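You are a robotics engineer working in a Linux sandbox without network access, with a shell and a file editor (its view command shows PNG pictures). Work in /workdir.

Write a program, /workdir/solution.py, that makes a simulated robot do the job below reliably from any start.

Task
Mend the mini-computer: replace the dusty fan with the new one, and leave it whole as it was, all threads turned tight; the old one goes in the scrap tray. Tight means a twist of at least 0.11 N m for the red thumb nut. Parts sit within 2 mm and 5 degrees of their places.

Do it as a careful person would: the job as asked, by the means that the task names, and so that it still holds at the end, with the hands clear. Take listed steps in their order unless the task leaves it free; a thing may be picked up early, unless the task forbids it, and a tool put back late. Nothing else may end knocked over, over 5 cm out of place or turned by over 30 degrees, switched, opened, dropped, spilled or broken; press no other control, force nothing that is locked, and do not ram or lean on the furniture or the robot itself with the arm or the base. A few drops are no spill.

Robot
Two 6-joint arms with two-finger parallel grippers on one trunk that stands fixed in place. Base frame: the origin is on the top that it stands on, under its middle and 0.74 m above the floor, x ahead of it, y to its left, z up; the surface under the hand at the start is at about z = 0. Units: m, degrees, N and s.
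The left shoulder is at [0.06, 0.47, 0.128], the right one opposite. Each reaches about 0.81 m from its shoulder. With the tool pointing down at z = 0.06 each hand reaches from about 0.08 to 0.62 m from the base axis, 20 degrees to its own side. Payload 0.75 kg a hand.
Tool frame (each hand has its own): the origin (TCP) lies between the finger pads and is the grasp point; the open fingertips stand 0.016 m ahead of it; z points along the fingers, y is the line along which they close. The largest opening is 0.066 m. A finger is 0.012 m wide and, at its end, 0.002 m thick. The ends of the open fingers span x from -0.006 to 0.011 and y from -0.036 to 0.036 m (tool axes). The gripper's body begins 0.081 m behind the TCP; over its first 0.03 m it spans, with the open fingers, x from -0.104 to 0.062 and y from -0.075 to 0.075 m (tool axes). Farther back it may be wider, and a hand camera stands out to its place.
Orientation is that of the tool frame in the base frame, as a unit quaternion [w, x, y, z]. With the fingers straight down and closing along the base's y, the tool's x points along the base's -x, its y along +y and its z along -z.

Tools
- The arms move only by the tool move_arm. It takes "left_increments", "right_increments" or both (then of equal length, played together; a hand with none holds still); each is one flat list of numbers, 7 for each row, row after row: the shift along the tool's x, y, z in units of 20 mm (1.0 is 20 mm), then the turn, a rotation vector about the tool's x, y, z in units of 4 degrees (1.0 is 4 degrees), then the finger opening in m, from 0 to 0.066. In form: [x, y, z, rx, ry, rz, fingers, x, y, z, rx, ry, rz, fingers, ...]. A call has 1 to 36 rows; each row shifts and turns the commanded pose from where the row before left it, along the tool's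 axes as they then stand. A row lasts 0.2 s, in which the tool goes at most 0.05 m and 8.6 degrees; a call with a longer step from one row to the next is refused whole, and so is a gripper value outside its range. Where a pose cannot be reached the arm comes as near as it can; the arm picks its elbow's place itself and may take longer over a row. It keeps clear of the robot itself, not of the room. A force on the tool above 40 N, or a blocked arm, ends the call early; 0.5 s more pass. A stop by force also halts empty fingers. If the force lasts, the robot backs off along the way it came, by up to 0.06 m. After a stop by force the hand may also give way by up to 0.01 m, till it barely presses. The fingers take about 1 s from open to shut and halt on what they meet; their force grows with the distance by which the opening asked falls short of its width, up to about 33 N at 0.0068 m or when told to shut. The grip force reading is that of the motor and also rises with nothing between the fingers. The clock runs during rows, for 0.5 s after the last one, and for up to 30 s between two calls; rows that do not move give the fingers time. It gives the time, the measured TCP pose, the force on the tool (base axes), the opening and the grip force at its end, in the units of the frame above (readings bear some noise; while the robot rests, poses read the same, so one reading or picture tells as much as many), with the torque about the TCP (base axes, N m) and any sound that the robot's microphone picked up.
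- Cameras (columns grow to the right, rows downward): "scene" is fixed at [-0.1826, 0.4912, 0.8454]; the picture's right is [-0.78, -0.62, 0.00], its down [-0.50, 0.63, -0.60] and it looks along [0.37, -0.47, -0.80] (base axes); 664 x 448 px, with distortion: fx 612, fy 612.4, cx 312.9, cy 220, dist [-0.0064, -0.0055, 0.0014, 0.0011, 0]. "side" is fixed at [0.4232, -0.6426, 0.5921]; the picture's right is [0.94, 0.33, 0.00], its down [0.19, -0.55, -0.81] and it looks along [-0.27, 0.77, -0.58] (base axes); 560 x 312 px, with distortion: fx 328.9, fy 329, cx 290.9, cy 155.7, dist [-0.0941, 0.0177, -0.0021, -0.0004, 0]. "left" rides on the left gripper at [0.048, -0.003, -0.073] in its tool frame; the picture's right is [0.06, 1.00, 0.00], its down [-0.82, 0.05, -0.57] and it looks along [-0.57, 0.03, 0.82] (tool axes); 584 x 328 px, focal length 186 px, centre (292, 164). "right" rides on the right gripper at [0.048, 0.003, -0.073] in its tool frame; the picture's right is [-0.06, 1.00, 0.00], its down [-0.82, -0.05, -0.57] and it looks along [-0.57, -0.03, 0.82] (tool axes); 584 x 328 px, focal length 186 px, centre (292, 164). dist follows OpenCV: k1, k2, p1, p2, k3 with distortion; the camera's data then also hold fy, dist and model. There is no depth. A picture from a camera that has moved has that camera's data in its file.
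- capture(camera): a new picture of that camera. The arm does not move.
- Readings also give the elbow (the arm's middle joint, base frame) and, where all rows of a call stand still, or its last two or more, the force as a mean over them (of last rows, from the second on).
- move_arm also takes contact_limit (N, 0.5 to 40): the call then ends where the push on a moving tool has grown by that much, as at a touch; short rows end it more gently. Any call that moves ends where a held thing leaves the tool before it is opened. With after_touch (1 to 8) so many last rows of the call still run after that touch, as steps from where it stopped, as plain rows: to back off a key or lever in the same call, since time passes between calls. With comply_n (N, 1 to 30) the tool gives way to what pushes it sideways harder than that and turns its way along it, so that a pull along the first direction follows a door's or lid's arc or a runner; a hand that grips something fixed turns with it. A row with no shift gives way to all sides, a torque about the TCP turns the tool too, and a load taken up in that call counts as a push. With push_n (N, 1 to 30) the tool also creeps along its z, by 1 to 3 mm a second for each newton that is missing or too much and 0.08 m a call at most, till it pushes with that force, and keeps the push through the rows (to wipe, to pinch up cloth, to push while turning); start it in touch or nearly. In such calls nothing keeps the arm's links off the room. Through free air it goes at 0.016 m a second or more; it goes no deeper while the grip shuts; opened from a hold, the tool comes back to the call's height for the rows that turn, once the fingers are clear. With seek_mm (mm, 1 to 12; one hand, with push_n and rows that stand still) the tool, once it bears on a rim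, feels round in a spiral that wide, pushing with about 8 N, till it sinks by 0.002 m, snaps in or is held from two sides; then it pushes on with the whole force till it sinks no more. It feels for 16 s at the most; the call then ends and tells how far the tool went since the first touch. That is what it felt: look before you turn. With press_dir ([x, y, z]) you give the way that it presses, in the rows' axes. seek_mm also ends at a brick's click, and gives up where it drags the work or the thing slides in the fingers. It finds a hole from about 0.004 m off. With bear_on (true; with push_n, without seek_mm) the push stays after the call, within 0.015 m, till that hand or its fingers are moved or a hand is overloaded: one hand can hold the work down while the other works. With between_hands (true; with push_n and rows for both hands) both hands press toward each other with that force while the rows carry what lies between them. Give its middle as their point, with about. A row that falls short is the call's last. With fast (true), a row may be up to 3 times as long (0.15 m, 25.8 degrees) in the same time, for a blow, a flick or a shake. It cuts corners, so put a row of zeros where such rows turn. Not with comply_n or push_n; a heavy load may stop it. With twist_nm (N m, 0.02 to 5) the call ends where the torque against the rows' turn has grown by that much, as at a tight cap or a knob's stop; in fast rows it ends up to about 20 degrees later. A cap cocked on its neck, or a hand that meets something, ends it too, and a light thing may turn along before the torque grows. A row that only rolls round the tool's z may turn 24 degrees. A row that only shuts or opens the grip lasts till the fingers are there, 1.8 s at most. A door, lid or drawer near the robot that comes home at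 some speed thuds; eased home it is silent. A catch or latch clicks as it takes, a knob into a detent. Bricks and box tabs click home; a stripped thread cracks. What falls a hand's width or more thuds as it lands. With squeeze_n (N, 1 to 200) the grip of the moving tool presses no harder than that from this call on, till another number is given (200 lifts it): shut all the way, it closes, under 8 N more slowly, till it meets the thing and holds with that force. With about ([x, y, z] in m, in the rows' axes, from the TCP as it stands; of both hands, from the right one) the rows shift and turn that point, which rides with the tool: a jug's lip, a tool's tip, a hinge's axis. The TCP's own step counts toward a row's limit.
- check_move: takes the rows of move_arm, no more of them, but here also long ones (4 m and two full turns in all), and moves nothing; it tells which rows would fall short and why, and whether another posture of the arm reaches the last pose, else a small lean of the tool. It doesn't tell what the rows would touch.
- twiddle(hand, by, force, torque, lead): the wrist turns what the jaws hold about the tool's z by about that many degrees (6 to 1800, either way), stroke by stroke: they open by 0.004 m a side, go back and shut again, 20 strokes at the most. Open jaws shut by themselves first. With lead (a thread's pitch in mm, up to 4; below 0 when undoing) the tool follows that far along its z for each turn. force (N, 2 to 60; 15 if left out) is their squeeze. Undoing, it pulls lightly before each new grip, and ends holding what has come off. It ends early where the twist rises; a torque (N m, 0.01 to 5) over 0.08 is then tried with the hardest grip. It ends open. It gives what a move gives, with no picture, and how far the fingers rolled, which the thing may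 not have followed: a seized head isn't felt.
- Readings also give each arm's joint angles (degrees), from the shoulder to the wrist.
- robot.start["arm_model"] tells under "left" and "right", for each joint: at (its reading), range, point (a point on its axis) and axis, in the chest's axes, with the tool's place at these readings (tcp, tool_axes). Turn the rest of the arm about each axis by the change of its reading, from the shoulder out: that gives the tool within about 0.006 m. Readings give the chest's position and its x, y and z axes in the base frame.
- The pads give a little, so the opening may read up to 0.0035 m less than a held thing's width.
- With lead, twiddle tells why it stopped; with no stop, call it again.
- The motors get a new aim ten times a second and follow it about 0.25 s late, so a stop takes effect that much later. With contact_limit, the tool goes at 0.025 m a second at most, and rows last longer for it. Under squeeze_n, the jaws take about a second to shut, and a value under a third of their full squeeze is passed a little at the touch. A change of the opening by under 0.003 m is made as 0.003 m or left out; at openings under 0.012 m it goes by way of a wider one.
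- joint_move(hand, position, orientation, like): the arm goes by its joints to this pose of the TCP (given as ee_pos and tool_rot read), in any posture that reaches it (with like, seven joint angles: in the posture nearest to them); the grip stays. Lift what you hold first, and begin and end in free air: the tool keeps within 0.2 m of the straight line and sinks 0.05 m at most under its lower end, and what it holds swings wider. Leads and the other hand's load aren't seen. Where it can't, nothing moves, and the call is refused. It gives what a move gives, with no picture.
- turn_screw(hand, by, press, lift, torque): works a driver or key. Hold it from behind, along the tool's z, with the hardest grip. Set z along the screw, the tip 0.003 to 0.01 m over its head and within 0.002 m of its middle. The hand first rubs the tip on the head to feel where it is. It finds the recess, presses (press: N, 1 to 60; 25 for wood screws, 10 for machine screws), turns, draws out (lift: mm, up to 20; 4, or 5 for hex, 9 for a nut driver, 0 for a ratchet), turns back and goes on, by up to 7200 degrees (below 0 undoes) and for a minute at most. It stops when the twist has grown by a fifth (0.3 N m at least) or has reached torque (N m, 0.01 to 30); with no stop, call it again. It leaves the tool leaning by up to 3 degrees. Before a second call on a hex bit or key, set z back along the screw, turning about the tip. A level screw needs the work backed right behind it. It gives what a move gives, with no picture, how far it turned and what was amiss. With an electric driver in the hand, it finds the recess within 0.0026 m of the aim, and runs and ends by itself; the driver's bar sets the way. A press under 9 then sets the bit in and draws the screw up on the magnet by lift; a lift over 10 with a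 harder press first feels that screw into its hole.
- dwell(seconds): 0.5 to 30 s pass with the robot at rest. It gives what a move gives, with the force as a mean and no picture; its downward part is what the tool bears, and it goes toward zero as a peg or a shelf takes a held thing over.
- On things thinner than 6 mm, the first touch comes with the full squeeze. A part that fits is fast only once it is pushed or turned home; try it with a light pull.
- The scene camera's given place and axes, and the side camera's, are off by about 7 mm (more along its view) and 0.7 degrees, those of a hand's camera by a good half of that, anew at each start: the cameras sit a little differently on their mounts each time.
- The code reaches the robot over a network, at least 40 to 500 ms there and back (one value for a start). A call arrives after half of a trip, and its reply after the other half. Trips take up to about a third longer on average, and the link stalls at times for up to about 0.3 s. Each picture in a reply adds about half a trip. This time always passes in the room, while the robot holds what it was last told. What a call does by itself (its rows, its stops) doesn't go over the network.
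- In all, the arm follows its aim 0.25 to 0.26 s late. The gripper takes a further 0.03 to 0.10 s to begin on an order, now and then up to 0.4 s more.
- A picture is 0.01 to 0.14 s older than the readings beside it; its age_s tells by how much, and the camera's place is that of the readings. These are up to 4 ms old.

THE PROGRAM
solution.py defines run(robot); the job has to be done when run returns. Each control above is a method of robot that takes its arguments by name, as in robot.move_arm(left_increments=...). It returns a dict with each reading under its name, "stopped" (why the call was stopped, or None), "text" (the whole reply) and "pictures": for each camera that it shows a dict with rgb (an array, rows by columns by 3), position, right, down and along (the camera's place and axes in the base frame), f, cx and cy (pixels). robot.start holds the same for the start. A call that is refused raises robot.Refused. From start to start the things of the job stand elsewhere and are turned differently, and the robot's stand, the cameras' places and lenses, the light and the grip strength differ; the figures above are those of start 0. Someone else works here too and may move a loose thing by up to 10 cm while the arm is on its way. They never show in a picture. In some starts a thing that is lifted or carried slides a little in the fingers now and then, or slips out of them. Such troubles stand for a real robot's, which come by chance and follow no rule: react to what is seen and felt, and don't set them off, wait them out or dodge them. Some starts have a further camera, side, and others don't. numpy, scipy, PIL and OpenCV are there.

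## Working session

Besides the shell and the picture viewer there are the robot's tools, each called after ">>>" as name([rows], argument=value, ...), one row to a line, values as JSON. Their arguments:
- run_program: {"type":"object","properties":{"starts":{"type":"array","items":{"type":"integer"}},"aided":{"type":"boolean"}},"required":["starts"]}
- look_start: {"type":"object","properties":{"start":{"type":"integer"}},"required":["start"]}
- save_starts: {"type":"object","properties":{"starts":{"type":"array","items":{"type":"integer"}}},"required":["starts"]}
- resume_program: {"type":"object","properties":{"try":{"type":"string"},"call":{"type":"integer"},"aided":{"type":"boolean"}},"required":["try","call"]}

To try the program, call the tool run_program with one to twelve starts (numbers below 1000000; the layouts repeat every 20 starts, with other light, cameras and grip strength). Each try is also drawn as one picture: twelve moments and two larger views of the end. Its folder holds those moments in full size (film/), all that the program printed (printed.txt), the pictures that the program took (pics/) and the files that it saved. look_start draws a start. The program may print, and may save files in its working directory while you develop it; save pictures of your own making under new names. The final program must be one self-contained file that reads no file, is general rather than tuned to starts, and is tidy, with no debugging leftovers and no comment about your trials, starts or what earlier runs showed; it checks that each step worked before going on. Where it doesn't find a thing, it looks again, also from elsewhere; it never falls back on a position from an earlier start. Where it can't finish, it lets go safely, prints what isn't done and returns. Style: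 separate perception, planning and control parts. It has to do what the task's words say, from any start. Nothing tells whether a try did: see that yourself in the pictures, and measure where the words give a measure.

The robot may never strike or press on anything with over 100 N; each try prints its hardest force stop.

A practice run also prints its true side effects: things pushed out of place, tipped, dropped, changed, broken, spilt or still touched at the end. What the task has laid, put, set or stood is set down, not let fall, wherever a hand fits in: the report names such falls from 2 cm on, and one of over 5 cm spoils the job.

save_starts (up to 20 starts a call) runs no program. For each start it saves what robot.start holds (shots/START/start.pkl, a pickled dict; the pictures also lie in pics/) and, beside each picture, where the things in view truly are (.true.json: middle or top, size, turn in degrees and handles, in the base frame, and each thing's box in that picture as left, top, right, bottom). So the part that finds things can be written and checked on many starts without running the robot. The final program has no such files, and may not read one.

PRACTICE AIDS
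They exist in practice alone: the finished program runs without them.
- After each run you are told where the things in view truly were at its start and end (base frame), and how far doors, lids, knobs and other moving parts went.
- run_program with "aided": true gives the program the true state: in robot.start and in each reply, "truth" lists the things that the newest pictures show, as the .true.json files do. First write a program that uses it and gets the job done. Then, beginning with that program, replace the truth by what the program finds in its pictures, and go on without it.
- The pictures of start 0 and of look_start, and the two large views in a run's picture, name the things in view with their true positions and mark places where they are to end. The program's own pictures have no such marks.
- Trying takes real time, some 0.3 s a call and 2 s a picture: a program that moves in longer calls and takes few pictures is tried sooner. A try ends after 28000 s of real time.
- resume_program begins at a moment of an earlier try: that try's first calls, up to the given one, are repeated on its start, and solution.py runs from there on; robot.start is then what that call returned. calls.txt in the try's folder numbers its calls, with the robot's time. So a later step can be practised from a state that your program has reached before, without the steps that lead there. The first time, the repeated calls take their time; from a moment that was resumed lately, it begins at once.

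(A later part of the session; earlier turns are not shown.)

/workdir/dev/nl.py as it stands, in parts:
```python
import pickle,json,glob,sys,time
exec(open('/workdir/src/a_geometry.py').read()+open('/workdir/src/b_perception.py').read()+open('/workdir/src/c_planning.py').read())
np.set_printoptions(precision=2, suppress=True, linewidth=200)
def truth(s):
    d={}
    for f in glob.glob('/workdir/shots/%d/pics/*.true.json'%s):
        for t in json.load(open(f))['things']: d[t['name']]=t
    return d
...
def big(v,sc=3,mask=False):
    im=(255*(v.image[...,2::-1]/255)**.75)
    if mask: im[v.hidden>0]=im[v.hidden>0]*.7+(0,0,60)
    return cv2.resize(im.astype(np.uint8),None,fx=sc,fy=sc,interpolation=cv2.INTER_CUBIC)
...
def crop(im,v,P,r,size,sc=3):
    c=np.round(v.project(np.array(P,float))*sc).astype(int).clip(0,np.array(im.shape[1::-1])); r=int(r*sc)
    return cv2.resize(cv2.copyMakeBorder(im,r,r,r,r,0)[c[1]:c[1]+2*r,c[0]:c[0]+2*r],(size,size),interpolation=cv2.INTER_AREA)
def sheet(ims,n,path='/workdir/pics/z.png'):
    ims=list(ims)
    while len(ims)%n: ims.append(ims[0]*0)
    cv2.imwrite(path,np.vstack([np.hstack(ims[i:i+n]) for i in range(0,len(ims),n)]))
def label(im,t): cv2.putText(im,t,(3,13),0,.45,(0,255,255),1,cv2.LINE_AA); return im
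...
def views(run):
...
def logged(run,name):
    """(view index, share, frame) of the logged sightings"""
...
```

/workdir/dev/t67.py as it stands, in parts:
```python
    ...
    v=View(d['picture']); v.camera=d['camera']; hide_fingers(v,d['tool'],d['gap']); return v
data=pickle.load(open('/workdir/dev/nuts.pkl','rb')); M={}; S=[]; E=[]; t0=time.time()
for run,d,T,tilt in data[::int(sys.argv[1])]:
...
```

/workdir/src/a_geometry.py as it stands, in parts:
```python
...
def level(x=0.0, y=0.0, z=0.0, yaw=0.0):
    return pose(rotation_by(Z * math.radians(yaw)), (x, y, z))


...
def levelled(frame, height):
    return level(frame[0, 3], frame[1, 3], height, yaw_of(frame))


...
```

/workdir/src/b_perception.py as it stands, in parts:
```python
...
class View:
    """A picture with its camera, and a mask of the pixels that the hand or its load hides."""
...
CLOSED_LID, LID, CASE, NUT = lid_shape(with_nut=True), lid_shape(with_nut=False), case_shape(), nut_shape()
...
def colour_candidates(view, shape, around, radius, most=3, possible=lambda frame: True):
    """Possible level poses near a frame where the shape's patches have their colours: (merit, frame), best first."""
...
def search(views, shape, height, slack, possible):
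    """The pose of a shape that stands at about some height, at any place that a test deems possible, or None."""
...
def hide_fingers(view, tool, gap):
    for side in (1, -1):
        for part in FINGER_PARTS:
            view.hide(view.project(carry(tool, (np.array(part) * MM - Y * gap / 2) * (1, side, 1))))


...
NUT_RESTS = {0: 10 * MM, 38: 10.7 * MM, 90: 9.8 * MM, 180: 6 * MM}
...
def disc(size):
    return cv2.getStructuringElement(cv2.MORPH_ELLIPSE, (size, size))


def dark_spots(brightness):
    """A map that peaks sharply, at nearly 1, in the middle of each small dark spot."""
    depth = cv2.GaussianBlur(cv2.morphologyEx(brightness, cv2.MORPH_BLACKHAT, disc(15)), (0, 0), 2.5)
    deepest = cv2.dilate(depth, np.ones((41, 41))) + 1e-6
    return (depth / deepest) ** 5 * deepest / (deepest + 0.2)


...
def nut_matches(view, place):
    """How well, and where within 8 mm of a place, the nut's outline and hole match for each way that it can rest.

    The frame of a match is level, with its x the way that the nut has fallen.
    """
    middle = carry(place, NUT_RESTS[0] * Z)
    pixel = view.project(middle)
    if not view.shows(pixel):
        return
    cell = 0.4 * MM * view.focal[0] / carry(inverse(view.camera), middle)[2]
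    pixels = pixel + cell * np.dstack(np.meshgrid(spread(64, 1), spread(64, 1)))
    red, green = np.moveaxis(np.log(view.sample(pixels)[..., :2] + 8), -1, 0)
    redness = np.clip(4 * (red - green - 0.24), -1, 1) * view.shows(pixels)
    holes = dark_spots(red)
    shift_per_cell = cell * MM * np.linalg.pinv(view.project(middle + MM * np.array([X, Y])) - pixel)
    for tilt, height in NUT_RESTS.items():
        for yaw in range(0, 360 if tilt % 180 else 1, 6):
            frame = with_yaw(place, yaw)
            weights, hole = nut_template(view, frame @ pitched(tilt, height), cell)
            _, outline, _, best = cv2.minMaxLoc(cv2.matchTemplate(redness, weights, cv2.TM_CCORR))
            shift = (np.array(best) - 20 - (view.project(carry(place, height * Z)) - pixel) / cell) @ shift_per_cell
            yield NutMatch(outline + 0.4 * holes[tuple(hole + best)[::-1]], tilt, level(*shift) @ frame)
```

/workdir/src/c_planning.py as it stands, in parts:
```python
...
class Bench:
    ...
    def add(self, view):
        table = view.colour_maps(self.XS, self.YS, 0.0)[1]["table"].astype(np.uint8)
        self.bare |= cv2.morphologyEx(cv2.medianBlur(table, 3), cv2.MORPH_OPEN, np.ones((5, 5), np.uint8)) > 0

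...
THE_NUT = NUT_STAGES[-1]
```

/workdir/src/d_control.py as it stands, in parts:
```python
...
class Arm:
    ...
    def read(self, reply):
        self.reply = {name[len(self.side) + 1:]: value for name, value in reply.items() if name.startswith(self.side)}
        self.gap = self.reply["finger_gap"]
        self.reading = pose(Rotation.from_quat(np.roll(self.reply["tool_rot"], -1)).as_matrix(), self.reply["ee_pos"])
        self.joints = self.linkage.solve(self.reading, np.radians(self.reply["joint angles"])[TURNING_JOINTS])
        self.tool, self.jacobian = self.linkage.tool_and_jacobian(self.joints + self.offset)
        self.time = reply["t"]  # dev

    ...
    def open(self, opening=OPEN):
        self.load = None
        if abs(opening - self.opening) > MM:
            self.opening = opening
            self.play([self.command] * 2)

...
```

```bash
cd /workdir; for s in 2 1 10; do echo "=== $s"; grep -E "find nut|true nut|SETBACK|INJECTED|shut|spot for" runs/045_start$s/out.txt | awk '/INJECTED/{f=1} f' | cut -c1-170 | sed 's/np.float[0-9]*(\([-0-9.]*\))/\1/g' | head -70; done
```

```text
=== 2
66 121 INJECTED DROP thumb nut <127.0 154.4 104.3 y-69.7 t0.4,0.2>
67 122 SETBACK injected drop
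71 127 find nut 0.58 38 <139.6 144.2 50.0 y-48.0 t0.0,0.0> {0: 0.34, 38: 0.58, 90: 0.39, 180: 0.32} v12
71 127    true nut ([0.137, 0.147, 0.072], 0)
71 127 SETBACK the thumb nut rests at a tilt of 38 degrees
74 132 find nut 0.68 0 <141.6 146.2 50.0 y0.0 t0.0,0.0> {0: 0.68, 38: 0.53, 90: 0.47, 180: 0.51} v13
74 132    true nut ([0.137, 0.147, 0.072], 0)
74 132 SETBACK the thumb nut rests at a tilt of 0 degrees
77 139 find nut 0.70 0 <136.9 145.1 50.0 y0.0 t0.0,0.0> {0: 0.7, 38: 0.48, 90: 0.41, 180: 0.68} v14
77 139    true nut ([0.137, 0.147, 0.072], 0)
79 143 find nut 0.48 90 <120.6 115.2 0.0 y42.0 t0.0,0.0> {0: 0.32, 38: 0.46, 90: 0.48, 180: 0.41} v15
79 143    true nut ([0.137, 0.147, 0.072], 0)
79 143 SETBACK the thumb nut is not where it was
83 152 find nut 0.47 0 <130.5 156.5 50.0 y0.0 t0.0,0.0> {0: 0.47, 38: 0.44, 90: 0.39, 180: 0.45} v15
83 152    true nut ([0.137, 0.147, 0.072], 0)
85 158 find nut 0.51 0 <132.7 153.5 50.0 y0.0 t0.0,0.0> {0: 0.51, 38: 0.51, 90: 0.4, 180: 0.44} v16
85 158    true nut ([0.137, 0.147, 0.072], 0)
87 166 find nut 0.57 0 <127.3 156.3 50.0 y0.0 t0.0,0.0> {0: 0.57, 38: 0.46, 90: 0.5, 180: 0.52} v17
87 166    true nut ([0.137, 0.147, 0.072], 0)
89 175 find nut 0.81 0 <142.5 147.6 50.0 y0.0 t0.0,0.0> {0: 0.81, 38: 0.54, 90: 0.51, 180: 0.53} v18
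89 175    true nut ([0.137, 0.147, 0.072], 0)
91 180 find nut 0.47 38 <146.1 150.6 50.0 y-114.0 t0.0,0.0> {0: 0.41, 38: 0.47, 90: 0.46, 180: 0.34} v19
91 180    true nut ([0.137, 0.147, 0.072], 0)
91 180 SETBACK the thumb nut is not where it was
95 189 find nut 0.47 0 <130.5 156.5 50.0 y0.0 t0.0,0.0> {0: 0.47, 38: 0.44, 90: 0.4, 180: 0.44} v19
95 189    true nut ([0.137, 0.147, 0.072], 0)
97 195 find nut 0.56 38 <134.5 153.1 50.0 y174.0 t0.0,0.0> {0: 0.4, 38: 0.56, 90: 0.5, 180: 0.37} v20
97 195    true nut ([0.137, 0.147, 0.072], 0)
99 200 find nut 0.63 0 <140.3 144.6 50.0 y0.0 t0.0,0.0> {0: 0.63, 38: 0.47, 90: 0.42, 180: 0.61} v21
99 200    true nut ([0.137, 0.147, 0.072], 0)
101 204 find nut 0.54 38 <144.7 142.6 50.0 y174.0 t0.0,0.0> {0: 0.38, 38: 0.54, 90: 0.45, 180: 0.32} v22
101 204    true nut ([0.137, 0.147, 0.072], 0)
101 204 SETBACK the thumb nut rests at a tilt of 38 degrees
105 214 find nut 0.70 180 <133.8 150.1 50.0 y0.0 t0.0,0.0> {0: 0.69, 38: 0.55, 90: 0.45, 180: 0.7} v23
105 214    true nut ([0.137, 0.147, 0.072], 0)
105 214 SETBACK the thumb nut rests at a tilt of 180 degrees
108 221 find nut 0.57 38 <134.9 147.8 50.0 y30.0 t0.0,0.0> {0: 0.53, 38: 0.57, 90: 0.38, 180: 0.48} v24
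108 221    true nut ([0.137, 0.147, 0.072], 0)
108 221 SETBACK the thumb nut rests at a tilt of 38 degrees
111 230 find nut 0.51 38 <142.2 151.0 50.0 y132.0 t0.0,0.0> {0: 0.51, 38: 0.51, 90: 0.45, 180: 0.38} v25
111 230    true nut ([0.137, 0.147, 0.072], 0)
111 230 SETBACK the thumb nut is not where it was
114 236 find nut 0.44 38 <130.8 156.5 50.0 y18.0 t0.0,0.0> {0: 0.46, 38: 0.44, 90: 0.39, 180: 0.44} v25
114 236    true nut ([0.137, 0.147, 0.072], 0)
116 242 find nut 0.74 0 <132.1 153.8 50.0 y0.0 t0.0,0.0> {0: 0.74, 38: 0.62, 90: 0.5, 180: 0.41} v26
116 242    true nut ([0.137, 0.147, 0.072], 0)
118 247 find nut 0.67 0 <142.1 148.0 50.0 y0.0 t0.0,0.0> {0: 0.67, 38: 0.54, 90: 0.41, 180: 0.44} v27
118 247    true nut ([0.137, 0.147, 0.072], 0)
118 247 SETBACK the thumb nut rests at a tilt of 0 degrees
121 253 find nut 0.68 180 <140.4 145.7 50.0 y0.0 t0.0,0.0> {0: 0.48, 38: 0.46, 90: 0.42, 180: 0.68} v28
121 253    true nut ([0.137, 0.147, 0.072], 0)
121 253 SETBACK the thumb nut rests at a tilt of 180 degrees
124 259 find nut 0.73 180 <135.7 147.3 50.0 y0.0 t0.0,0.0> {0: 0.73, 38: 0.63, 90: 0.52, 180: 0.73} v29
124 259    true nut ([0.137, 0.147, 0.072], 0)
126 264 find nut 0.66 0 <137.6 151.1 50.0 y0.0 t0.0,0.0> {0: 0.66, 38: 0.56, 90: 0.44, 180: 0.34} v30
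126 264    true nut ([0.137, 0.147, 0.072], 0)
126 264 SETBACK the thumb nut rests at a tilt of 0 degrees
=== 1
85 154 INJECTED DROP thumb nut <229.9 -79.3 103.0 y-144.7 t-1.1,0.8>
86 155 SETBACK injected drop
90 160 find nut 0.80 0 <232.2 -84.3 50.0 y0.0 t0.0,0.0> {0: 0.8, 38: 0.57, 90: 0.63, 180: 0.75} v14
90 160    true nut ([0.226, -0.078, 0.058], 180)
92 168 find nut 0.74 0 <231.9 -84.1 50.0 y0.0 t0.0,0.0> {0: 0.74, 38: 0.62, 90: 0.57, 180: 0.63} v15
92 168    true nut ([0.226, -0.078, 0.058], 180)
94 173 find nut 0.82 180 <231.9 -84.9 50.0 y0.0 t0.0,0.0> {0: 0.67, 38: 0.63, 90: 0.6, 180: 0.82} v16
94 173    true nut ([0.226, -0.078, 0.058], 180)
94 173 SETBACK the thumb nut rests at a tilt of 180 degrees
98 182 find nut 0.50 90 <231.5 -85.7 50.0 y-162.0 t0.0,0.0> {0: 0.4, 38: 0.42, 90: 0.5, 180: 0.38} v17
98 182    true nut ([0.226, -0.078, 0.058], 180)
98 182 SETBACK the thumb nut is not where it was
101 190 find nut 0.59 180 <223.0 -81.9 50.0 y0.0 t0.0,0.0> {0: 0.49, 38: 0.51, 90: 0.63, 180: 0.59} v17
101 190    true nut ([0.226, -0.078, 0.058], 180)
103 196 find nut 0.49 90 <231.0 -86.3 50.0 y-126.0 t0.0,0.0> {0: 0.33, 38: 0.4, 90: 0.49, 180: 0.32} v18
103 196    true nut ([0.226, -0.078, 0.058], 180)
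103 196 SETBACK the thumb nut is not where it was
106 202 find nut 0.61 180 <223.0 -81.9 50.0 y0.0 t0.0,0.0> {0: 0.5, 38: 0.51, 90: 0.56, 180: 0.61} v18
106 202    true nut ([0.226, -0.078, 0.058], 180)
108 209 find nut 0.55 38 <236.4 -85.8 0.0 y-12.0 t0.0,0.0> {0: 0.34, 38: 0.55, 90: 0.5, 180: 0.35} v19
108 209    true nut ([0.226, -0.078, 0.058], 180)
108 209 SETBACK the thumb nut rests at a tilt of 38 degrees
111 217 find nut 0.99 180 <231.6 -84.4 50.0 y0.0 t0.0,0.0> {0: 0.81, 38: 0.69, 90: 0.68, 180: 0.99} v20
111 217    true nut ([0.226, -0.078, 0.058], 180)
111 217 SETBACK the thumb nut rests at a tilt of 180 degrees
115 226 find nut 0.74 180 <232.4 -83.9 50.0 y0.0 t0.0,0.0> {0: 0.74, 38: 0.62, 90: 0.47, 180: 0.74} v21
115 226    true nut ([0.226, -0.078, 0.058], 180)
117 230 find nut 0.90 180 <232.1 -83.6 50.0 y0.0 t0.0,0.0> {0: 0.72, 38: 0.59, 90: 0.56, 180: 0.9} v22
117 230    true nut ([0.226, -0.078, 0.058], 180)
121 236 find nut 0.96 180 <232.1 -83.7 50.0 y0.0 t0.0,0.0> {0: 0.62, 38: 0.63, 90: 0.57, 180: 0.96} v23
121 236    true nut ([0.226, -0.078, 0.058], 180)
130 251 shut 18.50 33.20 [236.58 -80.07  65.6 ]
133 256 spot for thumb nut <355.0 -310.0 0.0 y0.0 t0.0,0.0>
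146 278 find nut 0.98 90 <355.7 -314.8 0.0 y120.0 t0.0,0.0> {0: 0.69, 38: 0.86, 90: 0.98, 180: 0.72} v26
146 278    true nut ([0.357, -0.306, 0.01], 90)
149 284 find nut 0.69 90 <356.1 -313.7 0.0 y120.0 t0.0,0.0> {0: 0.55, 38: 0.52, 90: 0.69, 180: 0.54} v27
149 284    true nut ([0.357, -0.306, 0.01], 90)
151 288 find nut 0.78 90 <355.9 -313.6 0.0 y120.0 t0.0,0.0> {0: 0.57, 38: 0.51, 90: 0.78, 180: 0.58} v28
151 288    true nut ([0.357, -0.306, 0.01], 90)
153 291 find nut 0.79 90 <355.5 -314.0 0.0 y120.0 t0.0,0.0> {0: 0.57, 38: 0.54, 90: 0.79, 180: 0.59} v29
153 291    true nut ([0.357, -0.306, 0.01], 90)
157 298 shut 18.50 32.80 [ 354.67 -310.42   20.97]
160 303 spot for thumb nut <355.0 -310.0 0.0 y0.0 t0.0,0.0>
172 321 find nut 0.73 38 <352.0 -312.6 0.0 y108.0 t0.0,0.0> {0: 0.57, 38: 0.73, 90: 0.53, 180: 0.53} v32
172 321    true nut ([0.352, -0.302, 0.009], 37)
175 326 find nut 0.96 38 <351.9 -310.3 0.0 y108.0 t0.0,0.0> {0: 0.7, 38: 0.96, 90: 0.53, 180: 0.68} v33
175 326    true nut ([0.352, -0.302, 0.009], 37)
177 330 find nut 0.91 38 <351.7 -310.5 0.0 y120.0 t0.0,0.0> {0: 0.72, 38: 0.91, 90: 0.65, 180: 0.74} v34
177 330    true nut ([0.352, -0.302, 0.009], 37)
181 338 find nut 1.02 38 <351.8 -310.4 0.0 y114.0 t0.0,0.0> {0: 0.73, 38: 1.02, 90: 0.76, 180: 0.72} v35
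181 338    true nut ([0.352, -0.302, 0.009], 37)
186 347 shut 18.50 32.70 [ 353.49 -309.16   22.78]
189 352 spot for thumb nut <355.0 -310.0 0.0 y0.0 t0.0,0.0>
200 368 find nut 0.95 0 <352.4 -309.7 0.0 y0.0 t0.0,0.0> {0: 0.95, 38: 0.66, 90: 0.66, 180: 0.65} v38
200 368    true nut ([0.352, -0.3, 0.008], 0)
206 379 find nut 1.04 0 <352.4 -308.7 0.0 y0.0 t0.0,0.0> {0: 1.04, 38: 0.71, 90: 0.58, 180: 0.76} v39
206 379    true nut ([0.352, -0.3, 0.008], 0)
209 384 find nut 1.07 0 <351.8 -308.4 0.0 y0.0 t0.0,0.0> {0: 1.07, 38: 0.73, 90: 0.63, 180: 0.88} v40
209 384    true nut ([0.352, -0.3, 0.008], 0)
211 387 find nut 1.06 0 <351.6 -308.1 0.0 y0.0 t0.0,0.0> {0: 1.06, 38: 0.74, 90: 0.69, 180: 0.8} v41
211 387    true nut ([0.352, -0.3, 0.008], 0)
216 396 shut 18.50 33.40 [ 352.18 -308.99   20.99]
219 401 spot for thumb nut <355.0 -310.0 0.0 y0.0 t0.0,0.0>
231 418 find nut 1.02 0 <350.5 -313.2 0.0 y0.0 t0.0,0.0> {0: 1.02, 38: 0.74, 90: 0.66, 180: 0.78} v44
231 418    true nut ([0.351, -0.304, 0.008], 0)
248 449 find nut 1.01 0 <350.8 -314.1 0.0 y0.0 t0.0,0.0> {0: 1.01, 38: 0.72, 90: 0.58, 180: 0.78} v48
248 449    true nut ([0.351, -0.304, 0.008], 0)
251 454 find nut 1.06 0 <350.5 -313.9 0.0 y0.0 t0.0,0.0> {0: 1.06, 38: 0.74, 90: 0.65, 180: 0.82} v49
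251 454    true nut ([0.351, -0.304, 0.008], 0)
253 456 find nut 1.08 0 <350.3 -313.6 0.0 y0.0 t0.0,0.0> {0: 1.08, 38: 0.75, 90: 0.69, 180: 0.79} v50
=== 10
83 166 INJECTED DROP thumb nut <199.4 51.0 103.6 y88.7 t3.1,0.4>
84 167 SETBACK injected drop
88 173 find nut 0.85 0 <198.8 52.8 50.0 y0.0 t0.0,0.0> {0: 0.85, 38: 0.52, 90: 0.43, 180: 0.61} v12
88 173    true nut ([0.197, 0.047, 0.062], 0)
90 182 find nut 0.82 0 <199.5 51.6 50.0 y0.0 t0.0,0.0> {0: 0.82, 38: 0.52, 90: 0.49, 180: 0.64} v13
90 182    true nut ([0.197, 0.047, 0.062], 0)
92 187 find nut 0.79 0 <200.1 50.6 50.0 y0.0 t0.0,0.0> {0: 0.79, 38: 0.53, 90: 0.48, 180: 0.55} v14
92 187    true nut ([0.197, 0.047, 0.062], 0)
94 192 find nut 0.80 180 <200.3 50.4 50.0 y0.0 t0.0,0.0> {0: 0.72, 38: 0.49, 90: 0.51, 180: 0.8} v15
94 192    true nut ([0.197, 0.047, 0.062], 0)
94 192 SETBACK the thumb nut rests at a tilt of 180 degrees
98 202 find nut 0.45 180 <201.5 50.4 50.0 y0.0 t0.0,0.0> {0: 0.42, 38: 0.41, 90: 0.46, 180: 0.45} v16
98 202    true nut ([0.197, 0.047, 0.062], 0)
98 202 SETBACK the thumb nut is not where it was
103 214 find nut 0.48 0 <220.7 50.6 50.0 y0.0 t0.0,0.0> {0: 0.48, 38: 0.38, 90: 0.43, 180: 0.37} v16
103 214    true nut ([0.197, 0.047, 0.062], 0)
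105 221 find nut 0.36 38 <209.2 207.9 0.0 y-144.0 t0.0,0.0> {0: 0.25, 38: 0.36, 90: 0.26, 180: 0.26} v17
105 221    true nut ([0.197, 0.047, 0.062], 0)
107 228 find nut 0.48 90 <201.9 47.6 50.0 y-174.0 t0.0,0.0> {0: 0.42, 38: 0.44, 90: 0.48, 180: 0.41} v18
107 228    true nut ([0.197, 0.047, 0.062], 0)
110 240 find nut 0.26 90 <211.3 189.1 50.0 y96.0 t0.0,0.0> {0: 0.18, 38: 0.25, 90: 0.26, 180: 0.16} v19
110 240    true nut ([0.197, 0.047, 0.062], 0)
115 253 find nut 0.39 38 <245.6 129.1 50.0 y72.0 t0.0,0.0> {0: 0.2, 38: 0.39, 90: 0.31, 180: 0.2} v20
115 253    true nut ([0.197, 0.047, 0.062], 0)
117 261 find nut {0: 0, 38: 0, 90: 0, 180: 0} v21
117 261    true nut ([0.197, 0.047, 0.062], 0)
120 271 find nut 0.84 0 <192.1 33.3 50.0 y0.0 t0.0,0.0> {0: 0.84, 38: 0.61, 90: 0.61, 180: 0.54} v22
120 271    true nut ([0.197, 0.047, 0.062], 0)
123 285 find nut 0.72 180 <198.0 55.4 50.0 y0.0 t0.0,0.0> {0: 0.61, 38: 0.53, 90: 0.45, 180: 0.72} v23
123 285    true nut ([0.197, 0.047, 0.062], 0)
125 289 find nut 0.90 180 <196.7 50.7 50.0 y0.0 t0.0,0.0> {0: 0.86, 38: 0.59, 90: 0.54, 180: 0.9} v24
125 289    true nut ([0.197, 0.047, 0.062], 0)
127 294 find nut 0.75 180 <197.6 51.5 50.0 y0.0 t0.0,0.0> {0: 0.68, 38: 0.59, 90: 0.5, 180: 0.75} v25
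127 294    true nut ([0.197, 0.047, 0.062], 0)
131 303 shut 18.60 32.80 [202.89  51.69  65.75]
135 311 spot for thumb nut <220.0 -55.0 0.0 y0.0 t0.0,0.0>
149 335 find nut 1.00 90 <207.2 -47.3 0.0 y180.0 t0.0,0.0> {0: 0.7, 38: 0.72, 90: 1.0, 180: 0.73} v28
149 335    true nut ([0.207, -0.05, 0.01], 90)
153 348 find nut 0.65 90 <211.1 -47.5 0.0 y-24.0 t0.0,0.0> {0: 0.54, 38: 0.54, 90: 0.65, 180: 0.53} v29
153 348    true nut ([0.207, -0.05, 0.01], 90)
160 366 find nut 0.69 90 <208.4 -45.7 0.0 y180.0 t0.0,0.0> {0: 0.51, 38: 0.55, 90: 0.69, 180: 0.48} v30
160 366    true nut ([0.207, -0.05, 0.01], 90)
160 366 SETBACK the thumb nut has moved
164 377 find nut 0.56 90 <208.7 -46.2 0.0 y180.0 t0.0,0.0> {0: 0.5, 38: 0.54, 90: 0.56, 180: 0.47} v31
164 377    true nut ([0.207, -0.05, 0.01], 90)
166 382 find nut 0.66 90 <208.2 -45.6 0.0 y180.0 t0.0,0.0> {0: 0.58, 38: 0.59, 90: 0.66, 180: 0.56} v32
166 382    true nut ([0.207, -0.05, 0.01], 90)
168 386 find nut 0.70 90 <208.5 -45.6 0.0 y180.0 t0.0,0.0> {0: 0.61, 38: 0.65, 90: 0.7, 180: 0.61} v33
168 386    true nut ([0.207, -0.05, 0.01], 90)
177 402 shut 18.60 33.20 [208.78 -47.5   21.72]
180 408 spot for thumb nut <220.0 -55.0 0.0 y0.0 t0.0,0.0>
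193 432 find nut 0.75 38 <217.6 -54.7 0.0 y-132.0 t0.0,0.0> {0: 0.57, 38: 0.75, 90: 0.61, 180: 0.52} v36
193 432    true nut ([0.216, -0.06, 0.009], 37)
196 438 find nut 0.88 38 <218.6 -55.7 0.0 y-138.0 t0.0,0.0> {0: 0.58, 38: 0.88, 90: 0.45, 180: 0.5} v37
196 438    true nut ([0.216, -0.06, 0.009], 37)
198 442 find nut 0.74 38 <218.2 -56.4 0.0 y-138.0 t0.0,0.0> {0: 0.65, 38: 0.74, 90: 0.52, 180: 0.63} v38
198 442    true nut ([0.216, -0.06, 0.009], 37)
201 448 find nut 0.87 38 <218.6 -55.7 0.0 y-132.0 t0.0,0.0> {0: 0.68, 38: 0.87, 90: 0.75, 180: 0.65} v39
201 448    true nut ([0.216, -0.06, 0.009], 37)
207 459 shut 18.60 33.00 [217.78 -54.08  19.89]
210 464 spot for thumb nut <220.0 -55.0 0.0 y0.0 t0.0,0.0>
222 486 find nut 0.90 0 <218.4 -54.3 0.0 y0.0 t0.0,0.0> {0: 0.9, 38: 0.69, 90: 0.83, 180: 0.71} v42
222 486    true nut ([0.216, -0.06, 0.008], 0)
228 498 find nut 0.82 0 <219.4 -55.4 0.0 y0.0 t0.0,0.0> {0: 0.82, 38: 0.65, 90: 0.49, 180: 0.78} v43
228 498    true nut ([0.216, -0.06, 0.008], 0)
230 503 find nut 1.00 0 <218.7 -55.8 0.0 y0.0 t0.0,0.0> {0: 1.0, 38: 0.7, 90: 0.55, 180: 0.67} v44
230 503    true nut ([0.216, -0.06, 0.008], 0)
232 507 find nut 0.95 0 <218.6 -55.3 0.0 y0.0 t0.0,0.0> {0: 0.95, 38: 0.69, 90: 0.61, 180: 0.78} v45
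232 507    true nut ([0.216, -0.06, 0.008], 0)
238 518 shut 18.80 32.90 [219.1  -56.21  23.38]
```

```bash
cd /workdir && for s in 0 9; do echo "=== $s"; grep -E "find nut|true nut|SETBACK|shut|===" runs/045_start$s/out.txt | awk '/=== put_nut/{f=1} f' | cut -c1-150 | sed 's/np.float[0-9]*(\([-0-9.]*\))/\1/g' | head -14; done; echo; for s in 0 1 2 3 4 5 6 7 8 9 10 11; do grep -E "find nut|true nut" runs/045_start$s/out.txt | sed 's/np.float[0-9]*(\([-0-9.]*\))/\1/g' | paste - - | python3 -c "
import sys,re
out=[]
for l in sys.stdin:
    m=re.search(r'find nut ([\d.]+) (\d+) <\S+ \S+ (\S+) .*true nut \(\[.*, (\S+)\], (\d+)\)',l)
    if m: out.append('%s:%s/%s%s'%(m[1],m[2],m[5],'' if float(m[4])<.02 else '^'))
print($s,' '.join(out))"; done; grep -n "heights" src_041/e_job.py
```

```text
=== 0
170 315 === put_nut_on
183 341 find nut 1.01 0 <228.7 156.9 0.0 y0.0 t0.0,0.0> {0: 1.01, 38: 0.72, 90: 0.59, 180: 0.77} v36
183 341    true nut ([0.225, 0.155, 0.008], 0)
186 346 find nut 1.10 0 <228.6 157.3 0.0 y0.0 t0.0,0.0> {0: 1.1, 38: 0.75, 90: 0.63, 180: 0.87} v37
186 346    true nut ([0.225, 0.155, 0.008], 0)
188 349 find nut 1.01 0 <246.5 92.7 0.0 y0.0 t0.0,0.0> {0: 1.01, 38: 0.74, 90: 0.71, 180: 0.79} v38
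188 349    true nut ([0.241, 0.09, 0.008], 0)
188 349 SETBACK the thumb nut has moved
188 349 === setback188
199 373 find nut 1.05 0 <245.9 92.2 0.0 y0.0 t0.0,0.0> {0: 1.05, 38: 0.7, 90: 0.7, 180: 0.86} v42
199 373    true nut ([0.241, 0.09, 0.008], 0)
201 377 find nut 1.08 0 <245.9 92.5 0.0 y0.0 t0.0,0.0> {0: 1.08, 38: 0.76, 90: 0.62, 180: 0.96} v43
201 377    true nut ([0.241, 0.09, 0.008], 0)
203 380 find nut 1.11 0 <246.1 92.7 0.0 y0.0 t0.0,0.0> {0: 1.11, 38: 0.76, 90: 0.71, 180: 0.94} v44
=== 9
130 235 === put_nut_on
142 261 find nut 1.04 0 <298.7 -105.9 0.0 y0.0 t0.0,0.0> {0: 1.04, 38: 0.73, 90: 0.58, 180: 0.84} v23
142 261    true nut ([0.299, -0.105, 0.008], 0)
145 267 find nut 0.76 0 <219.9 -43.5 0.0 y0.0 t0.0,0.0> {0: 0.76, 38: 0.38, 90: 0.49, 180: 0.45} v24
145 267    true nut ([0.222, -0.041, 0.008], 0)
145 267 SETBACK the thumb nut has moved
145 267 === setback145
157 292 find nut 1.05 0 <221.6 -41.0 0.0 y0.0 t0.0,0.0> {0: 1.05, 38: 0.74, 90: 0.57, 180: 0.84} v28
157 292    true nut ([0.222, -0.041, 0.008], 0)
159 297 find nut 1.10 0 <221.3 -41.2 0.0 y0.0 t0.0,0.0> {0: 1.1, 38: 0.74, 90: 0.64, 180: 0.81} v29
159 297    true nut ([0.222, -0.041, 0.008], 0)
161 301 find nut 1.07 0 <220.9 -41.5 0.0 y0.0 t0.0,0.0> {0: 1.07, 38: 0.72, 90: 0.67, 180: 0.83} v30
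161 301    true nut ([0.222, -0.041, 0.008], 0)
165 309 shut 18.80 33.20 [220.68 -41.47  21.96]

0 0.66:90/90^ 0.70:90/90^ 0.75:90/90^ 0.77:90/90^ 0.80:38/37 0.94:38/37 0.98:38/37 0.98:38/37 0.88:0/0 1.05:0/0 1.09:0/0 1.08:0/0 1.09:0/0 1.01:0/0 1.10:0/0 1.01:0/0 1.05:0/0 1.08:0/0 1.11:0/0
1 0.80:0/180^ 0.74:0/180^ 0.82:180/180^ 0.50:90/180^ 0.59:180/180^ 0.49:90/180^ 0.61:180/180^ 0.55:38/180^ 0.99:180/180^ 0.74:180/180^ 0.90:180/180^ 0.96:180/180^ 0.98:90/90 0.69:90/90 0.78:90/90 0.79:90/90 0.73:38/37 0.96:38/37 0.91:38/37 1.02:38/37 0.95:0/0 1.04:0/0 1.07:0/0 1.06:0/0 1.02:0/0 1.01:0/0 1.06:0/0 1.08:0/0
2 0.58:38/0^ 0.68:0/0^ 0.70:0/0^ 0.48:90/0^ 0.47:0/0^ 0.51:0/0^ 0.57:0/0^ 0.81:0/0^ 0.47:38/0^ 0.47:0/0^ 0.56:38/0^ 0.63:0/0^ 0.54:38/0^ 0.70:180/0^ 0.57:38/0^ 0.51:38/0^ 0.44:38/0^ 0.74:0/0^ 0.67:0/0^ 0.68:180/0^ 0.73:180/0^ 0.66:0/0^
3 0.90:0/180 1.07:180/180 0.88:180/180 1.00:180/180 0.96:180/180 1.02:90/90 0.70:90/90 0.74:90/90 0.79:90/90 0.79:38/37 0.92:38/37 1.01:38/37 1.05:38/37 0.84:0/0 1.08:0/0 1.11:0/0 1.13:0/0 1.10:0/0 1.01:0/0 1.09:0/0 1.12:0/0
4 0.88:0/0^ 0.84:0/0^ 0.81:0/0^ 0.77:0/0^ 1.11:0/0 1.03:0/0 1.09:0/0 1.12:0/0
5 0.86:0/0 0.91:0/0 1.06:0/0 1.09:0/0 1.09:0/0 1.00:0/0 1.04:0/0 1.09:0/0
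6 0.95:180/180 0.86:180/180 1.03:180/180 0.97:180/180 1.08:90/90 0.57:90/90 0.68:90/90 0.69:90/90 0.75:38/37 0.85:38/37 0.74:38/37 0.82:38/37 0.88:0/0 1.02:0/0 1.05:0/0 1.08:0/0 1.11:0/0 0.95:0/0 1.10:0/0 1.07:0/0
7 0.65:90/90 0.69:90/90 0.74:90/90 0.81:90/90 0.79:38/41 0.86:38/41 0.87:38/41 0.90:38/41 1.00:0/0 1.02:0/0 1.12:0/0 1.16:0/0 1.11:0/0 1.03:0/0 1.11:0/0 1.14:0/0
8 0.65:90/90 0.67:90/90 0.75:90/90 0.78:90/90 0.75:38/37 0.99:38/37 1.02:38/37 0.90:38/37 0.96:0/0 1.06:0/0 1.12:0/0 1.14:0/0 1.15:0/0 0.87:0/0 1.05:0/0 1.05:0/0
9 0.76:0/0^ 0.92:0/0^ 0.98:0/0^ 0.98:0/0^ 1.14:0/0 1.04:0/0 0.76:0/0 1.05:0/0 1.10:0/0 1.07:0/0
10 0.85:0/0^ 0.82:0/0^ 0.79:0/0^ 0.80:180/0^ 0.45:180/0^ 0.48:0/0^ 0.36:38/0^ 0.48:90/0^ 0.26:90/0^ 0.39:38/0^ 0.84:0/0^ 0.72:180/0^ 0.90:180/0^ 0.75:180/0^ 1.00:90/90 0.65:90/90 0.69:90/90 0.56:90/90 0.66:90/90 0.70:90/90 0.75:38/37 0.88:38/37 0.74:38/37 0.87:38/37 0.90:0/0 0.82:0/0 1.00:0/0 0.95:0/0 0.96:0/0 0.84:0/0 0.93:0/0 0.98:0/0
11 0.86:0/0 1.03:0/0 1.06:0/0 1.10:0/0 1.06:0/0 0.95:0/0 1.02:0/0 1.04:0/0
76:    def sight(self, arm, shape, slack, heights=()):
79:        If heights are given, the thing stands level at one of them.
83:        guesses = [levelled(self.where[shape], height) for height in heights] or [self.where[shape] @ seat]
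101:            return self.sight(arm, NUT, UPRIGHT, heights=(0, THE_LID.seat[2, 3] + LID.top))
```

```bash
cd /workdir && cat > dev/t71.py <<'E'
import os; os.environ['OMP_NUM_THREADS']=os.environ['OPENBLAS_NUM_THREADS']='1'
exec(open('/workdir/dev/nl.py').read()); cv2.setNumThreads(1)
LEDGES=[(level(z=.05),.09),(level(x=-.022,z=.064),.04),(THE_NUT.seat,.005)]
for s in sys.argv[1:]:
    run='045_start'+s; V=views(run); L=logged(run,'lid'); out=[]
    idx=sorted({int(m[1]) for l in open('/workdir/runs/%s/out.txt'%run) if (m:=re.search(r'find nut .* v(\d+)',l))})
    for i in idx:
        v=V[i]; t=v.truth.get('red thumb nut')
        if not t or t['centre'][2]<.03: continue
        case=levelled([f for j,_,f in L if j<i][-1],0)
        areas=[(level(*t['centre'][:2]),.13)]+[(case@f,r) for f,r in LEDGES]
        ms=[m for a in areas for _,p in colour_candidates(v,NUT,*a,6) for m in nut_matches(v,p)]
        R={}
        for m in ms: k=(m.tilt,round(m.frame[2,3]*1000)); R[k]=max(R.get(k,0),m.likeness)
        print(s,i,'true',t['tilt'],t['centre'][2],'range %.2f'%np.linalg.norm(v.camera[:3,3]-t['centre']),' '.join('%d@%d:%.2f'%(*k,x) for k,x in sorted(R.items(),key=lambda e:-e[1])[:3]))
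E
(python3 dev/t71.py 2 4 9 > /tmp/a0.txt & python3 dev/t71.py 0 1 10 > /tmp/a1.txt; wait); cat /tmp/a0.txt /tmp/a1.txt
```

```text
2 12 true 0 0.072 range 0.15 0@64:0.94 180@64:0.74 38@50:0.64
2 13 true 0 0.072 range 0.18 0@64:0.97 180@64:0.67 38@64:0.66
2 14 true 0 0.072 range 0.18 0@64:0.83 0@50:0.76 180@64:0.70
2 15 true 0 0.072 range 0.13 0@64:0.98 180@64:0.72 38@64:0.69
2 16 true 0 0.072 range 0.24 0@64:0.59 38@50:0.55 38@64:0.55
2 17 true 0 0.072 range 0.27 90@64:0.74 0@64:0.57 0@50:0.57
2 18 true 0 0.072 range 0.18 0@64:0.95 0@50:0.78 180@64:0.77
2 19 true 0 0.072 range 0.13 0@64:1.03 38@64:0.69 180@64:0.67
2 20 true 0 0.072 range 0.24 38@50:0.56 0@64:0.56 180@64:0.56
2 21 true 0 0.072 range 0.18 0@64:0.88 0@50:0.72 180@64:0.63
2 22 true 0 0.072 range 0.13 0@64:1.01 38@64:0.66 180@64:0.64
2 23 true 0 0.072 range 0.18 180@64:0.87 0@64:0.81 0@50:0.76
2 24 true 0 0.072 range 0.18 180@50:0.59 0@50:0.59 38@50:0.57
2 25 true 0 0.072 range 0.18 0@64:0.93 38@64:0.64 180@64:0.61
2 26 true 0 0.072 range 0.24 0@50:0.81 0@64:0.78 180@64:0.58
2 27 true 0 0.072 range 0.18 0@64:0.91 180@64:0.74 0@50:0.70
2 28 true 0 0.072 range 0.17 0@64:0.95 0@50:0.81 180@64:0.68
2 29 true 0 0.072 range 0.18 0@64:0.85 180@64:0.85 0@50:0.73
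2 30 true 0 0.072 range 0.12 0@64:1.00 180@64:0.85 38@64:0.63
4 13 true 0 0.062 range 0.15 0@50:0.86 0@54:0.85 180@50:0.75
4 14 true 0 0.062 range 0.18 0@50:0.78 180@54:0.75 0@54:0.71
4 15 true 0 0.062 range 0.13 0@54:0.87 0@50:0.84 180@50:0.57
4 16 true 0 0.062 range 0.10 0@54:0.88 0@50:0.73 180@54:0.63
9 13 true 0 0.058 range 0.16 180@50:0.72 0@50:0.70 38@0:0.57
9 14 true 0 0.058 range 0.19 0@50:0.94 180@50:0.82 38@50:0.65
9 15 true 0 0.058 range 0.14 0@50:1.03 180@50:0.85 38@50:0.69
9 16 true 0 0.058 range 0.11 0@50:1.03 180@50:0.84 38@50:0.70
0 13 true 90 0.06 range 0.17 90@50:0.66 90@0:0.53 180@50:0.48
0 15 true 90 0.06 range 0.20 90@50:0.71 180@50:0.53 0@50:0.52
0 16 true 90 0.06 range 0.14 90@50:0.75 180@50:0.55 0@50:0.55
0 17 true 90 0.06 range 0.12 90@50:0.76 38@50:0.63 180@50:0.59
1 14 true 180 0.058 range 0.16 0@50:0.77 180@50:0.76 90@50:0.65
1 15 true 180 0.058 range 0.19 0@50:0.70 38@50:0.62 180@50:0.59
1 16 true 180 0.058 range 0.14 180@50:0.93 0@50:0.71 38@50:0.66
1 17 true 180 0.058 range 0.19 90@50:0.52 90@0:0.47 38@0:0.42
1 18 true 180 0.058 range 0.19 90@50:0.48 38@0:0.45 90@0:0.40
1 19 true 180 0.058 range 0.19 38@0:0.55 90@50:0.50 90@0:0.41
1 20 true 180 0.058 range 0.13 180@50:0.93 0@50:0.81 90@50:0.71
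1 21 true 180 0.058 range 0.19 0@50:0.74 180@50:0.69 38@50:0.63
1 22 true 180 0.058 range 0.14 180@50:0.90 0@50:0.74 38@50:0.61
1 23 true 180 0.058 range 0.11 180@50:0.94 38@50:0.68 0@50:0.62
10 12 true 0 0.062 range 0.15 0@50:0.85 0@54:0.79 180@50:0.58
10 13 true 0 0.062 range 0.18 0@50:0.81 0@54:0.80 180@50:0.66
10 14 true 0 0.062 range 0.14 0@50:0.80 0@54:0.74 180@54:0.55
10 15 true 0 0.062 range 0.11 0@54:0.86 180@50:0.82 0@50:0.81
10 16 true 0 0.062 range 0.19 90@50:0.48 180@50:0.45 180@54:0.43
10 17 true 0 0.062 range 0.27 90@0:0.37 90@50:0.26 38@0:0.13
10 18 true 0 0.062 range 0.27 90@50:0.49 38@50:0.45 90@54:0.44
10 19 true 0 0.062 range 0.24 90@50:0.28 0@50:0.17 180@50:0.16
10 20 true 0 0.062 range 0.33 38@50:0.40 90@50:0.31 0@50:0.20
10 21 true 0 0.062 range 0.27 
10 22 true 0 0.062 range 0.31 0@50:0.85 38@50:0.61 90@50:0.59
10 23 true 0 0.062 range 0.19 180@50:0.73 180@54:0.69 0@50:0.55
10 24 true 0 0.062 range 0.13 180@50:0.90 180@54:0.89 0@50:0.84
10 25 true 0 0.062 range 0.11 180@54:0.78 180@50:0.72 0@50:0.66
```

```bash
cd /workdir && cat > dev/t72.py <<'E'
exec(open('/workdir/dev/nl.py').read())
ims=[]
for s,idx in ((1,(15,17,18,19,21)),(10,(13,16,18,24,25)),(6,None)):
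    V=views('045_start%d'%s)
    if idx is None: idx=sorted({int(m[1]) for l in open('/workdir/runs/045_start6/out.txt') if (m:=re.search(r'find nut .* v(\d+)',l))})[3:8]
    for i in idx:
        v=V[i]; ims.append(label(crop(big(v,3,True),v,v.truth['red thumb nut']['centre'],45,270),'%d v%d'%(s,i)))
sheet(ims,5)
E
python3 dev/t72.py
```

```text
(no output)
```

View /workdir/pics/z.png

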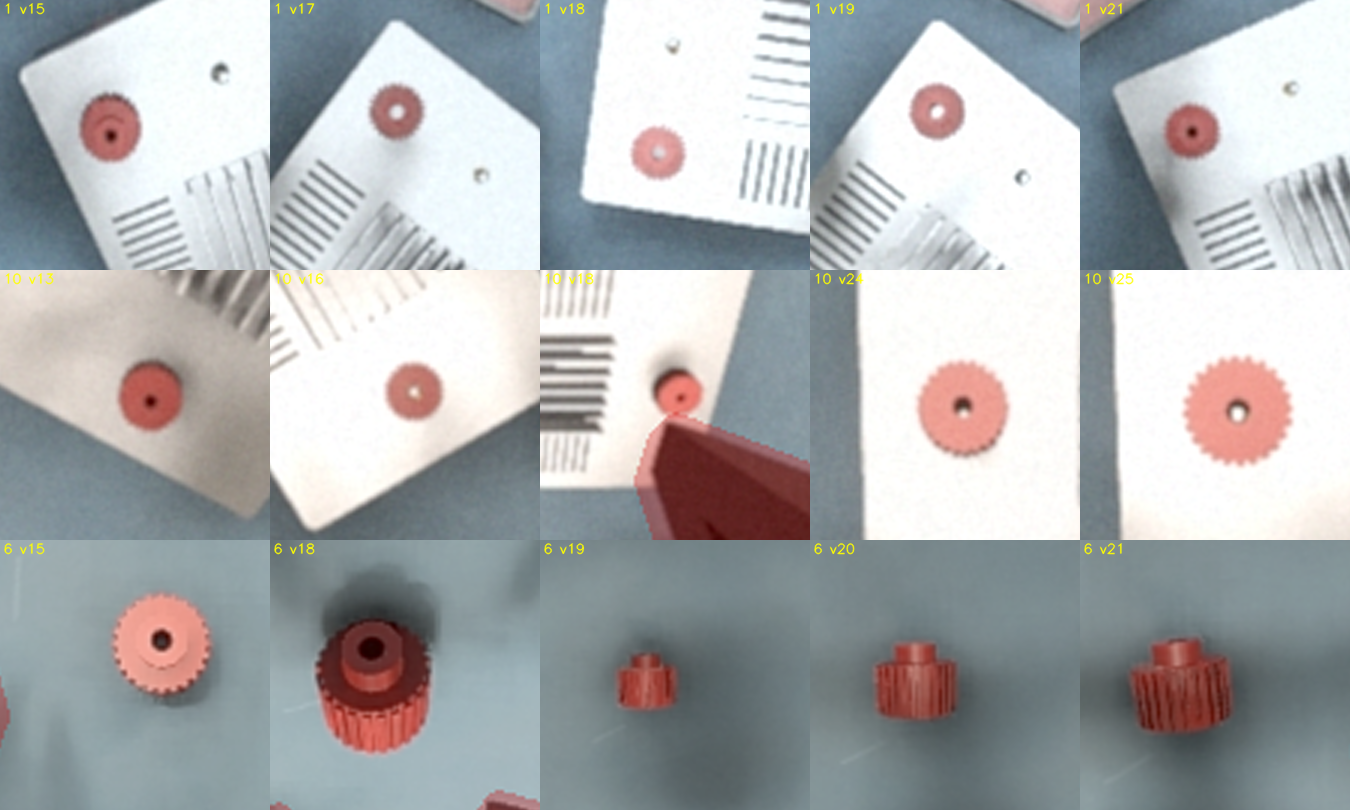

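```bash
cd /workdir && cat > dev/t73.py <<'E'
import os; os.environ['OMP_NUM_THREADS']=os.environ['OPENBLAS_NUM_THREADS']='1'
exec(open('/workdir/dev/nl.py').read()); cv2.setNumThreads(1)
# dataset: (run, view dict, true frame as believed, tilt)
data=pickle.load(open('/workdir/dev/nuts.pkl','rb')); data=[d for d in data if not d[0].startswith('045')]
for s in range(12):
    run='045_start%d'%s; D=pickle.load(open('/workdir/runs/%s/views.pkl'%run,'rb')); seen=set()
    for l in open('/workdir/runs/%s/out.txt'%run):
        m=re.search(r'find nut .* v(\d+)',l)
        if not m or int(m[1]) in seen: continue
        seen.add(int(m[1])); d=D[int(m[1])]; t=next((t for t in d['truth'] if 'nut' in t['name']),None)
        if t is None or np.linalg.norm(d['camera'][:3,3]-t['centre'])>.22: continue
        z=t['centre'][2]; z=0 if z<.02 else .064 if z>.068 else .054 if (z>.061 and t['tilt']==0) else .05
        data.append((run,d,level(*t['centre'][:2],z),min(NUT_RESTS,key=lambda k:abs(k-t['tilt']))))
print(len(data)); pickle.dump(data,open('/workdir/dev/nuts.pkl','wb'))
E
python3 dev/t73.py
cat > dev/t74.py <<'E'
import os; os.environ['OMP_NUM_THREADS']=os.environ['OPENBLAS_NUM_THREADS']='1'
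exec(open('/workdir/dev/nl.py').read()); cv2.setNumThreads(1)
import inspect
src=open('/workdir/src/b_perception.py').read(); src=src[src.index('def dark_spots'):]
K=float(sys.argv[1])
src=src.replace("def dark_spots(brightness):","def dark_spots(brightness, redness):").replace("cv2.morphologyEx(brightness, cv2.MORPH_BLACKHAT, disc(15))","cv2.morphologyEx(brightness, cv2.MORPH_BLACKHAT, disc(15))+K*cv2.morphologyEx(redness, cv2.MORPH_BLACKHAT, disc(15))").replace("dark_spots(red)","dark_spots(red, red-green)")
exec(src)
def mkview(d):
    v=View(d['picture']); v.camera=d['camera']; hide_fingers(v,d['tool'],d['gap']); return v
data=pickle.load(open('/workdir/dev/nuts.pkl','rb')); M={}; S={}
for run,d,T,tilt in data:
    v=mkview(d); h=T[2,3] if run[:3]=='045' else (0 if T[2,3]<.03 else .05)
    ms=[m for _,p in colour_candidates(v,NUT,levelled(T,h),.03,2) for m in nut_matches(v,p)]
    if not ms: print(run,'none'); continue
    tilt=tilt or 0; r={t:max(m.likeness for m in ms if m.tilt==t) for t in NUT_RESTS}
    M.setdefault(tilt,[]).append(r[tilt]-max(x for k,x in r.items() if k!=tilt)); S.setdefault(tilt,[]).append(r[tilt])
    if r[tilt]<.55 or M[tilt][-1]<-.03: print(run,d['call'],tilt,h,{k:round(float(x),2) for k,x in r.items()})
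print('K',K,*['\n  %d (%d): margin %s score %s'%(k,len(m),np.percentile(m,[0,2,10,25,50]),np.percentile(S[k],[0,2,10,50])) for k,m in sorted(M.items())])
E
(python3 dev/t74.py 0 > /tmp/a0.txt & python3 dev/t74.py 1 > /tmp/a1.txt; wait); cat /tmp/a0.txt /tmp/a1.txt
```

```text
465
028_start49 none
028_start51 84 90 0 {0: 0.23, 38: 0.31, 90: 0.32, 180: 0.22}
028_start51 87 90 0 {0: 0.27, 38: 0.32, 90: 0.43, 180: 0.28}
028_start51 92 90 0 {0: 0.26, 38: 0.28, 90: 0.34, 180: 0.26}
028_start51 95 90 0 {0: 0.22, 38: 0.26, 90: 0.41, 180: 0.22}
028_start53 86 180 0 {0: 0.25, 38: 0.33, 90: 0.29, 180: 0.25}
028_start53 92 180 0 {0: 0.24, 38: 0.33, 90: 0.43, 180: 0.24}
028_start53 95 180 0 {0: 0.22, 38: 0.42, 90: 0.43, 180: 0.22}
028_start53 98 180 0 {0: 0.2, 38: 0.54, 90: 0.41, 180: 0.19}
045_start1 90 180 0.05 {0: 0.75, 38: 0.51, 90: 0.56, 180: 0.62}
045_start1 92 180 0.05 {0: 0.71, 38: 0.44, 90: 0.59, 180: 0.63}
045_start1 98 180 0.05 {0: 0.28, 38: 0.41, 90: 0.51, 180: 0.31}
045_start1 103 180 0.05 {0: 0.28, 38: 0.32, 90: 0.47, 180: 0.32}
045_start1 108 180 0.05 {0: 0.3, 38: 0.3, 90: 0.49, 180: 0.33}
045_start1 146 90 0.0 {0: 0.71, 38: 0.96, 90: 0.92, 180: 0.78}
045_start2 108 0 0.064 {0: 0.54, 38: 0.54, 90: 0.4, 180: 0.53}
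045_start10 98 0 0.054 {0: 0.39, 38: 0.33, 90: 0.46, 180: 0.43}
045_start10 123 0 0.054 {0: 0.52, 38: 0.38, 90: 0.45, 180: 0.7}
045_start10 125 0 0.054 {0: 0.76, 38: 0.42, 90: 0.51, 180: 0.89}
045_start10 127 0 0.054 {0: 0.62, 38: 0.6, 90: 0.48, 180: 0.79}
K 0.0 
  0 (368): margin [-0.18  0.01  0.13  0.2   0.26] score [0.39 0.76 0.93 1.06] 
  38 (28): margin [0.05 0.07 0.12 0.16 0.22] score [0.68 0.69 0.72 0.88] 
  90 (37): margin [-0.04 -0.01  0.01  0.1   0.14] score [0.32 0.33 0.51 0.7 ] 
  180 (31): margin [-0.35 -0.27 -0.19 -0.09  0.06] score [0.19 0.21 0.25 0.9 ]
028_start47 78 180 0 {0: 0.87, 38: 0.79, 90: 0.68, 180: 0.82}
028_start48 70 180 0 {0: 1.02, 38: 0.72, 90: 0.7, 180: 0.79}
028_start49 none
028_start51 84 90 0 {0: 0.24, 38: 0.51, 90: 0.29, 180: 0.23}
028_start51 87 90 0 {0: 0.27, 38: 0.36, 90: 0.42, 180: 0.28}
028_start51 92 90 0 {0: 0.27, 38: 0.39, 90: 0.28, 180: 0.28}
028_start51 95 90 0 {0: 0.23, 38: 0.43, 90: 0.3, 180: 0.22}
028_start53 86 180 0 {0: 0.25, 38: 0.31, 90: 0.35, 180: 0.25}
028_start53 92 180 0 {0: 0.24, 38: 0.33, 90: 0.45, 180: 0.24}
028_start53 95 180 0 {0: 0.22, 38: 0.42, 90: 0.47, 180: 0.22}
028_start53 98 180 0 {0: 0.2, 38: 0.54, 90: 0.48, 180: 0.19}
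045_start1 90 180 0.05 {0: 0.75, 38: 0.51, 90: 0.58, 180: 0.63}
045_start1 92 180 0.05 {0: 0.72, 38: 0.44, 90: 0.59, 180: 0.64}
045_start1 98 180 0.05 {0: 0.34, 38: 0.49, 90: 0.38, 180: 0.53}
045_start1 103 180 0.05 {0: 0.41, 38: 0.47, 90: 0.36, 180: 0.54}
045_start7 71 90 0.0 {0: 0.72, 38: 0.64, 90: 0.62, 180: 0.68}
045_start10 98 0 0.054 {0: 0.59, 38: 0.48, 90: 0.41, 180: 0.66}
045_start10 125 0 0.054 {0: 0.77, 38: 0.43, 90: 0.51, 180: 0.9}
045_start10 127 0 0.054 {0: 0.82, 38: 0.51, 90: 0.48, 180: 0.96}
045_start10 164 90 0.0 {0: 0.59, 38: 0.56, 90: 0.56, 180: 0.6}
045_start10 166 90 0.0 {0: 0.76, 38: 0.74, 90: 0.69, 180: 0.73}
K 1.0 
  0 (368): margin [-0.14  0.02  0.13  0.2   0.26] score [0.59 0.77 0.94 1.07] 
  38 (28): margin [0.02 0.04 0.12 0.18 0.23] score [0.65 0.68 0.72 0.91] 
  90 (37): margin [-0.22 -0.16 -0.08  0.02  0.07] score [0.28 0.29 0.5  0.71] 
  180 (31): margin [-0.35 -0.29 -0.21 -0.04  0.05] score [0.19 0.21 0.25 0.9 ]
```

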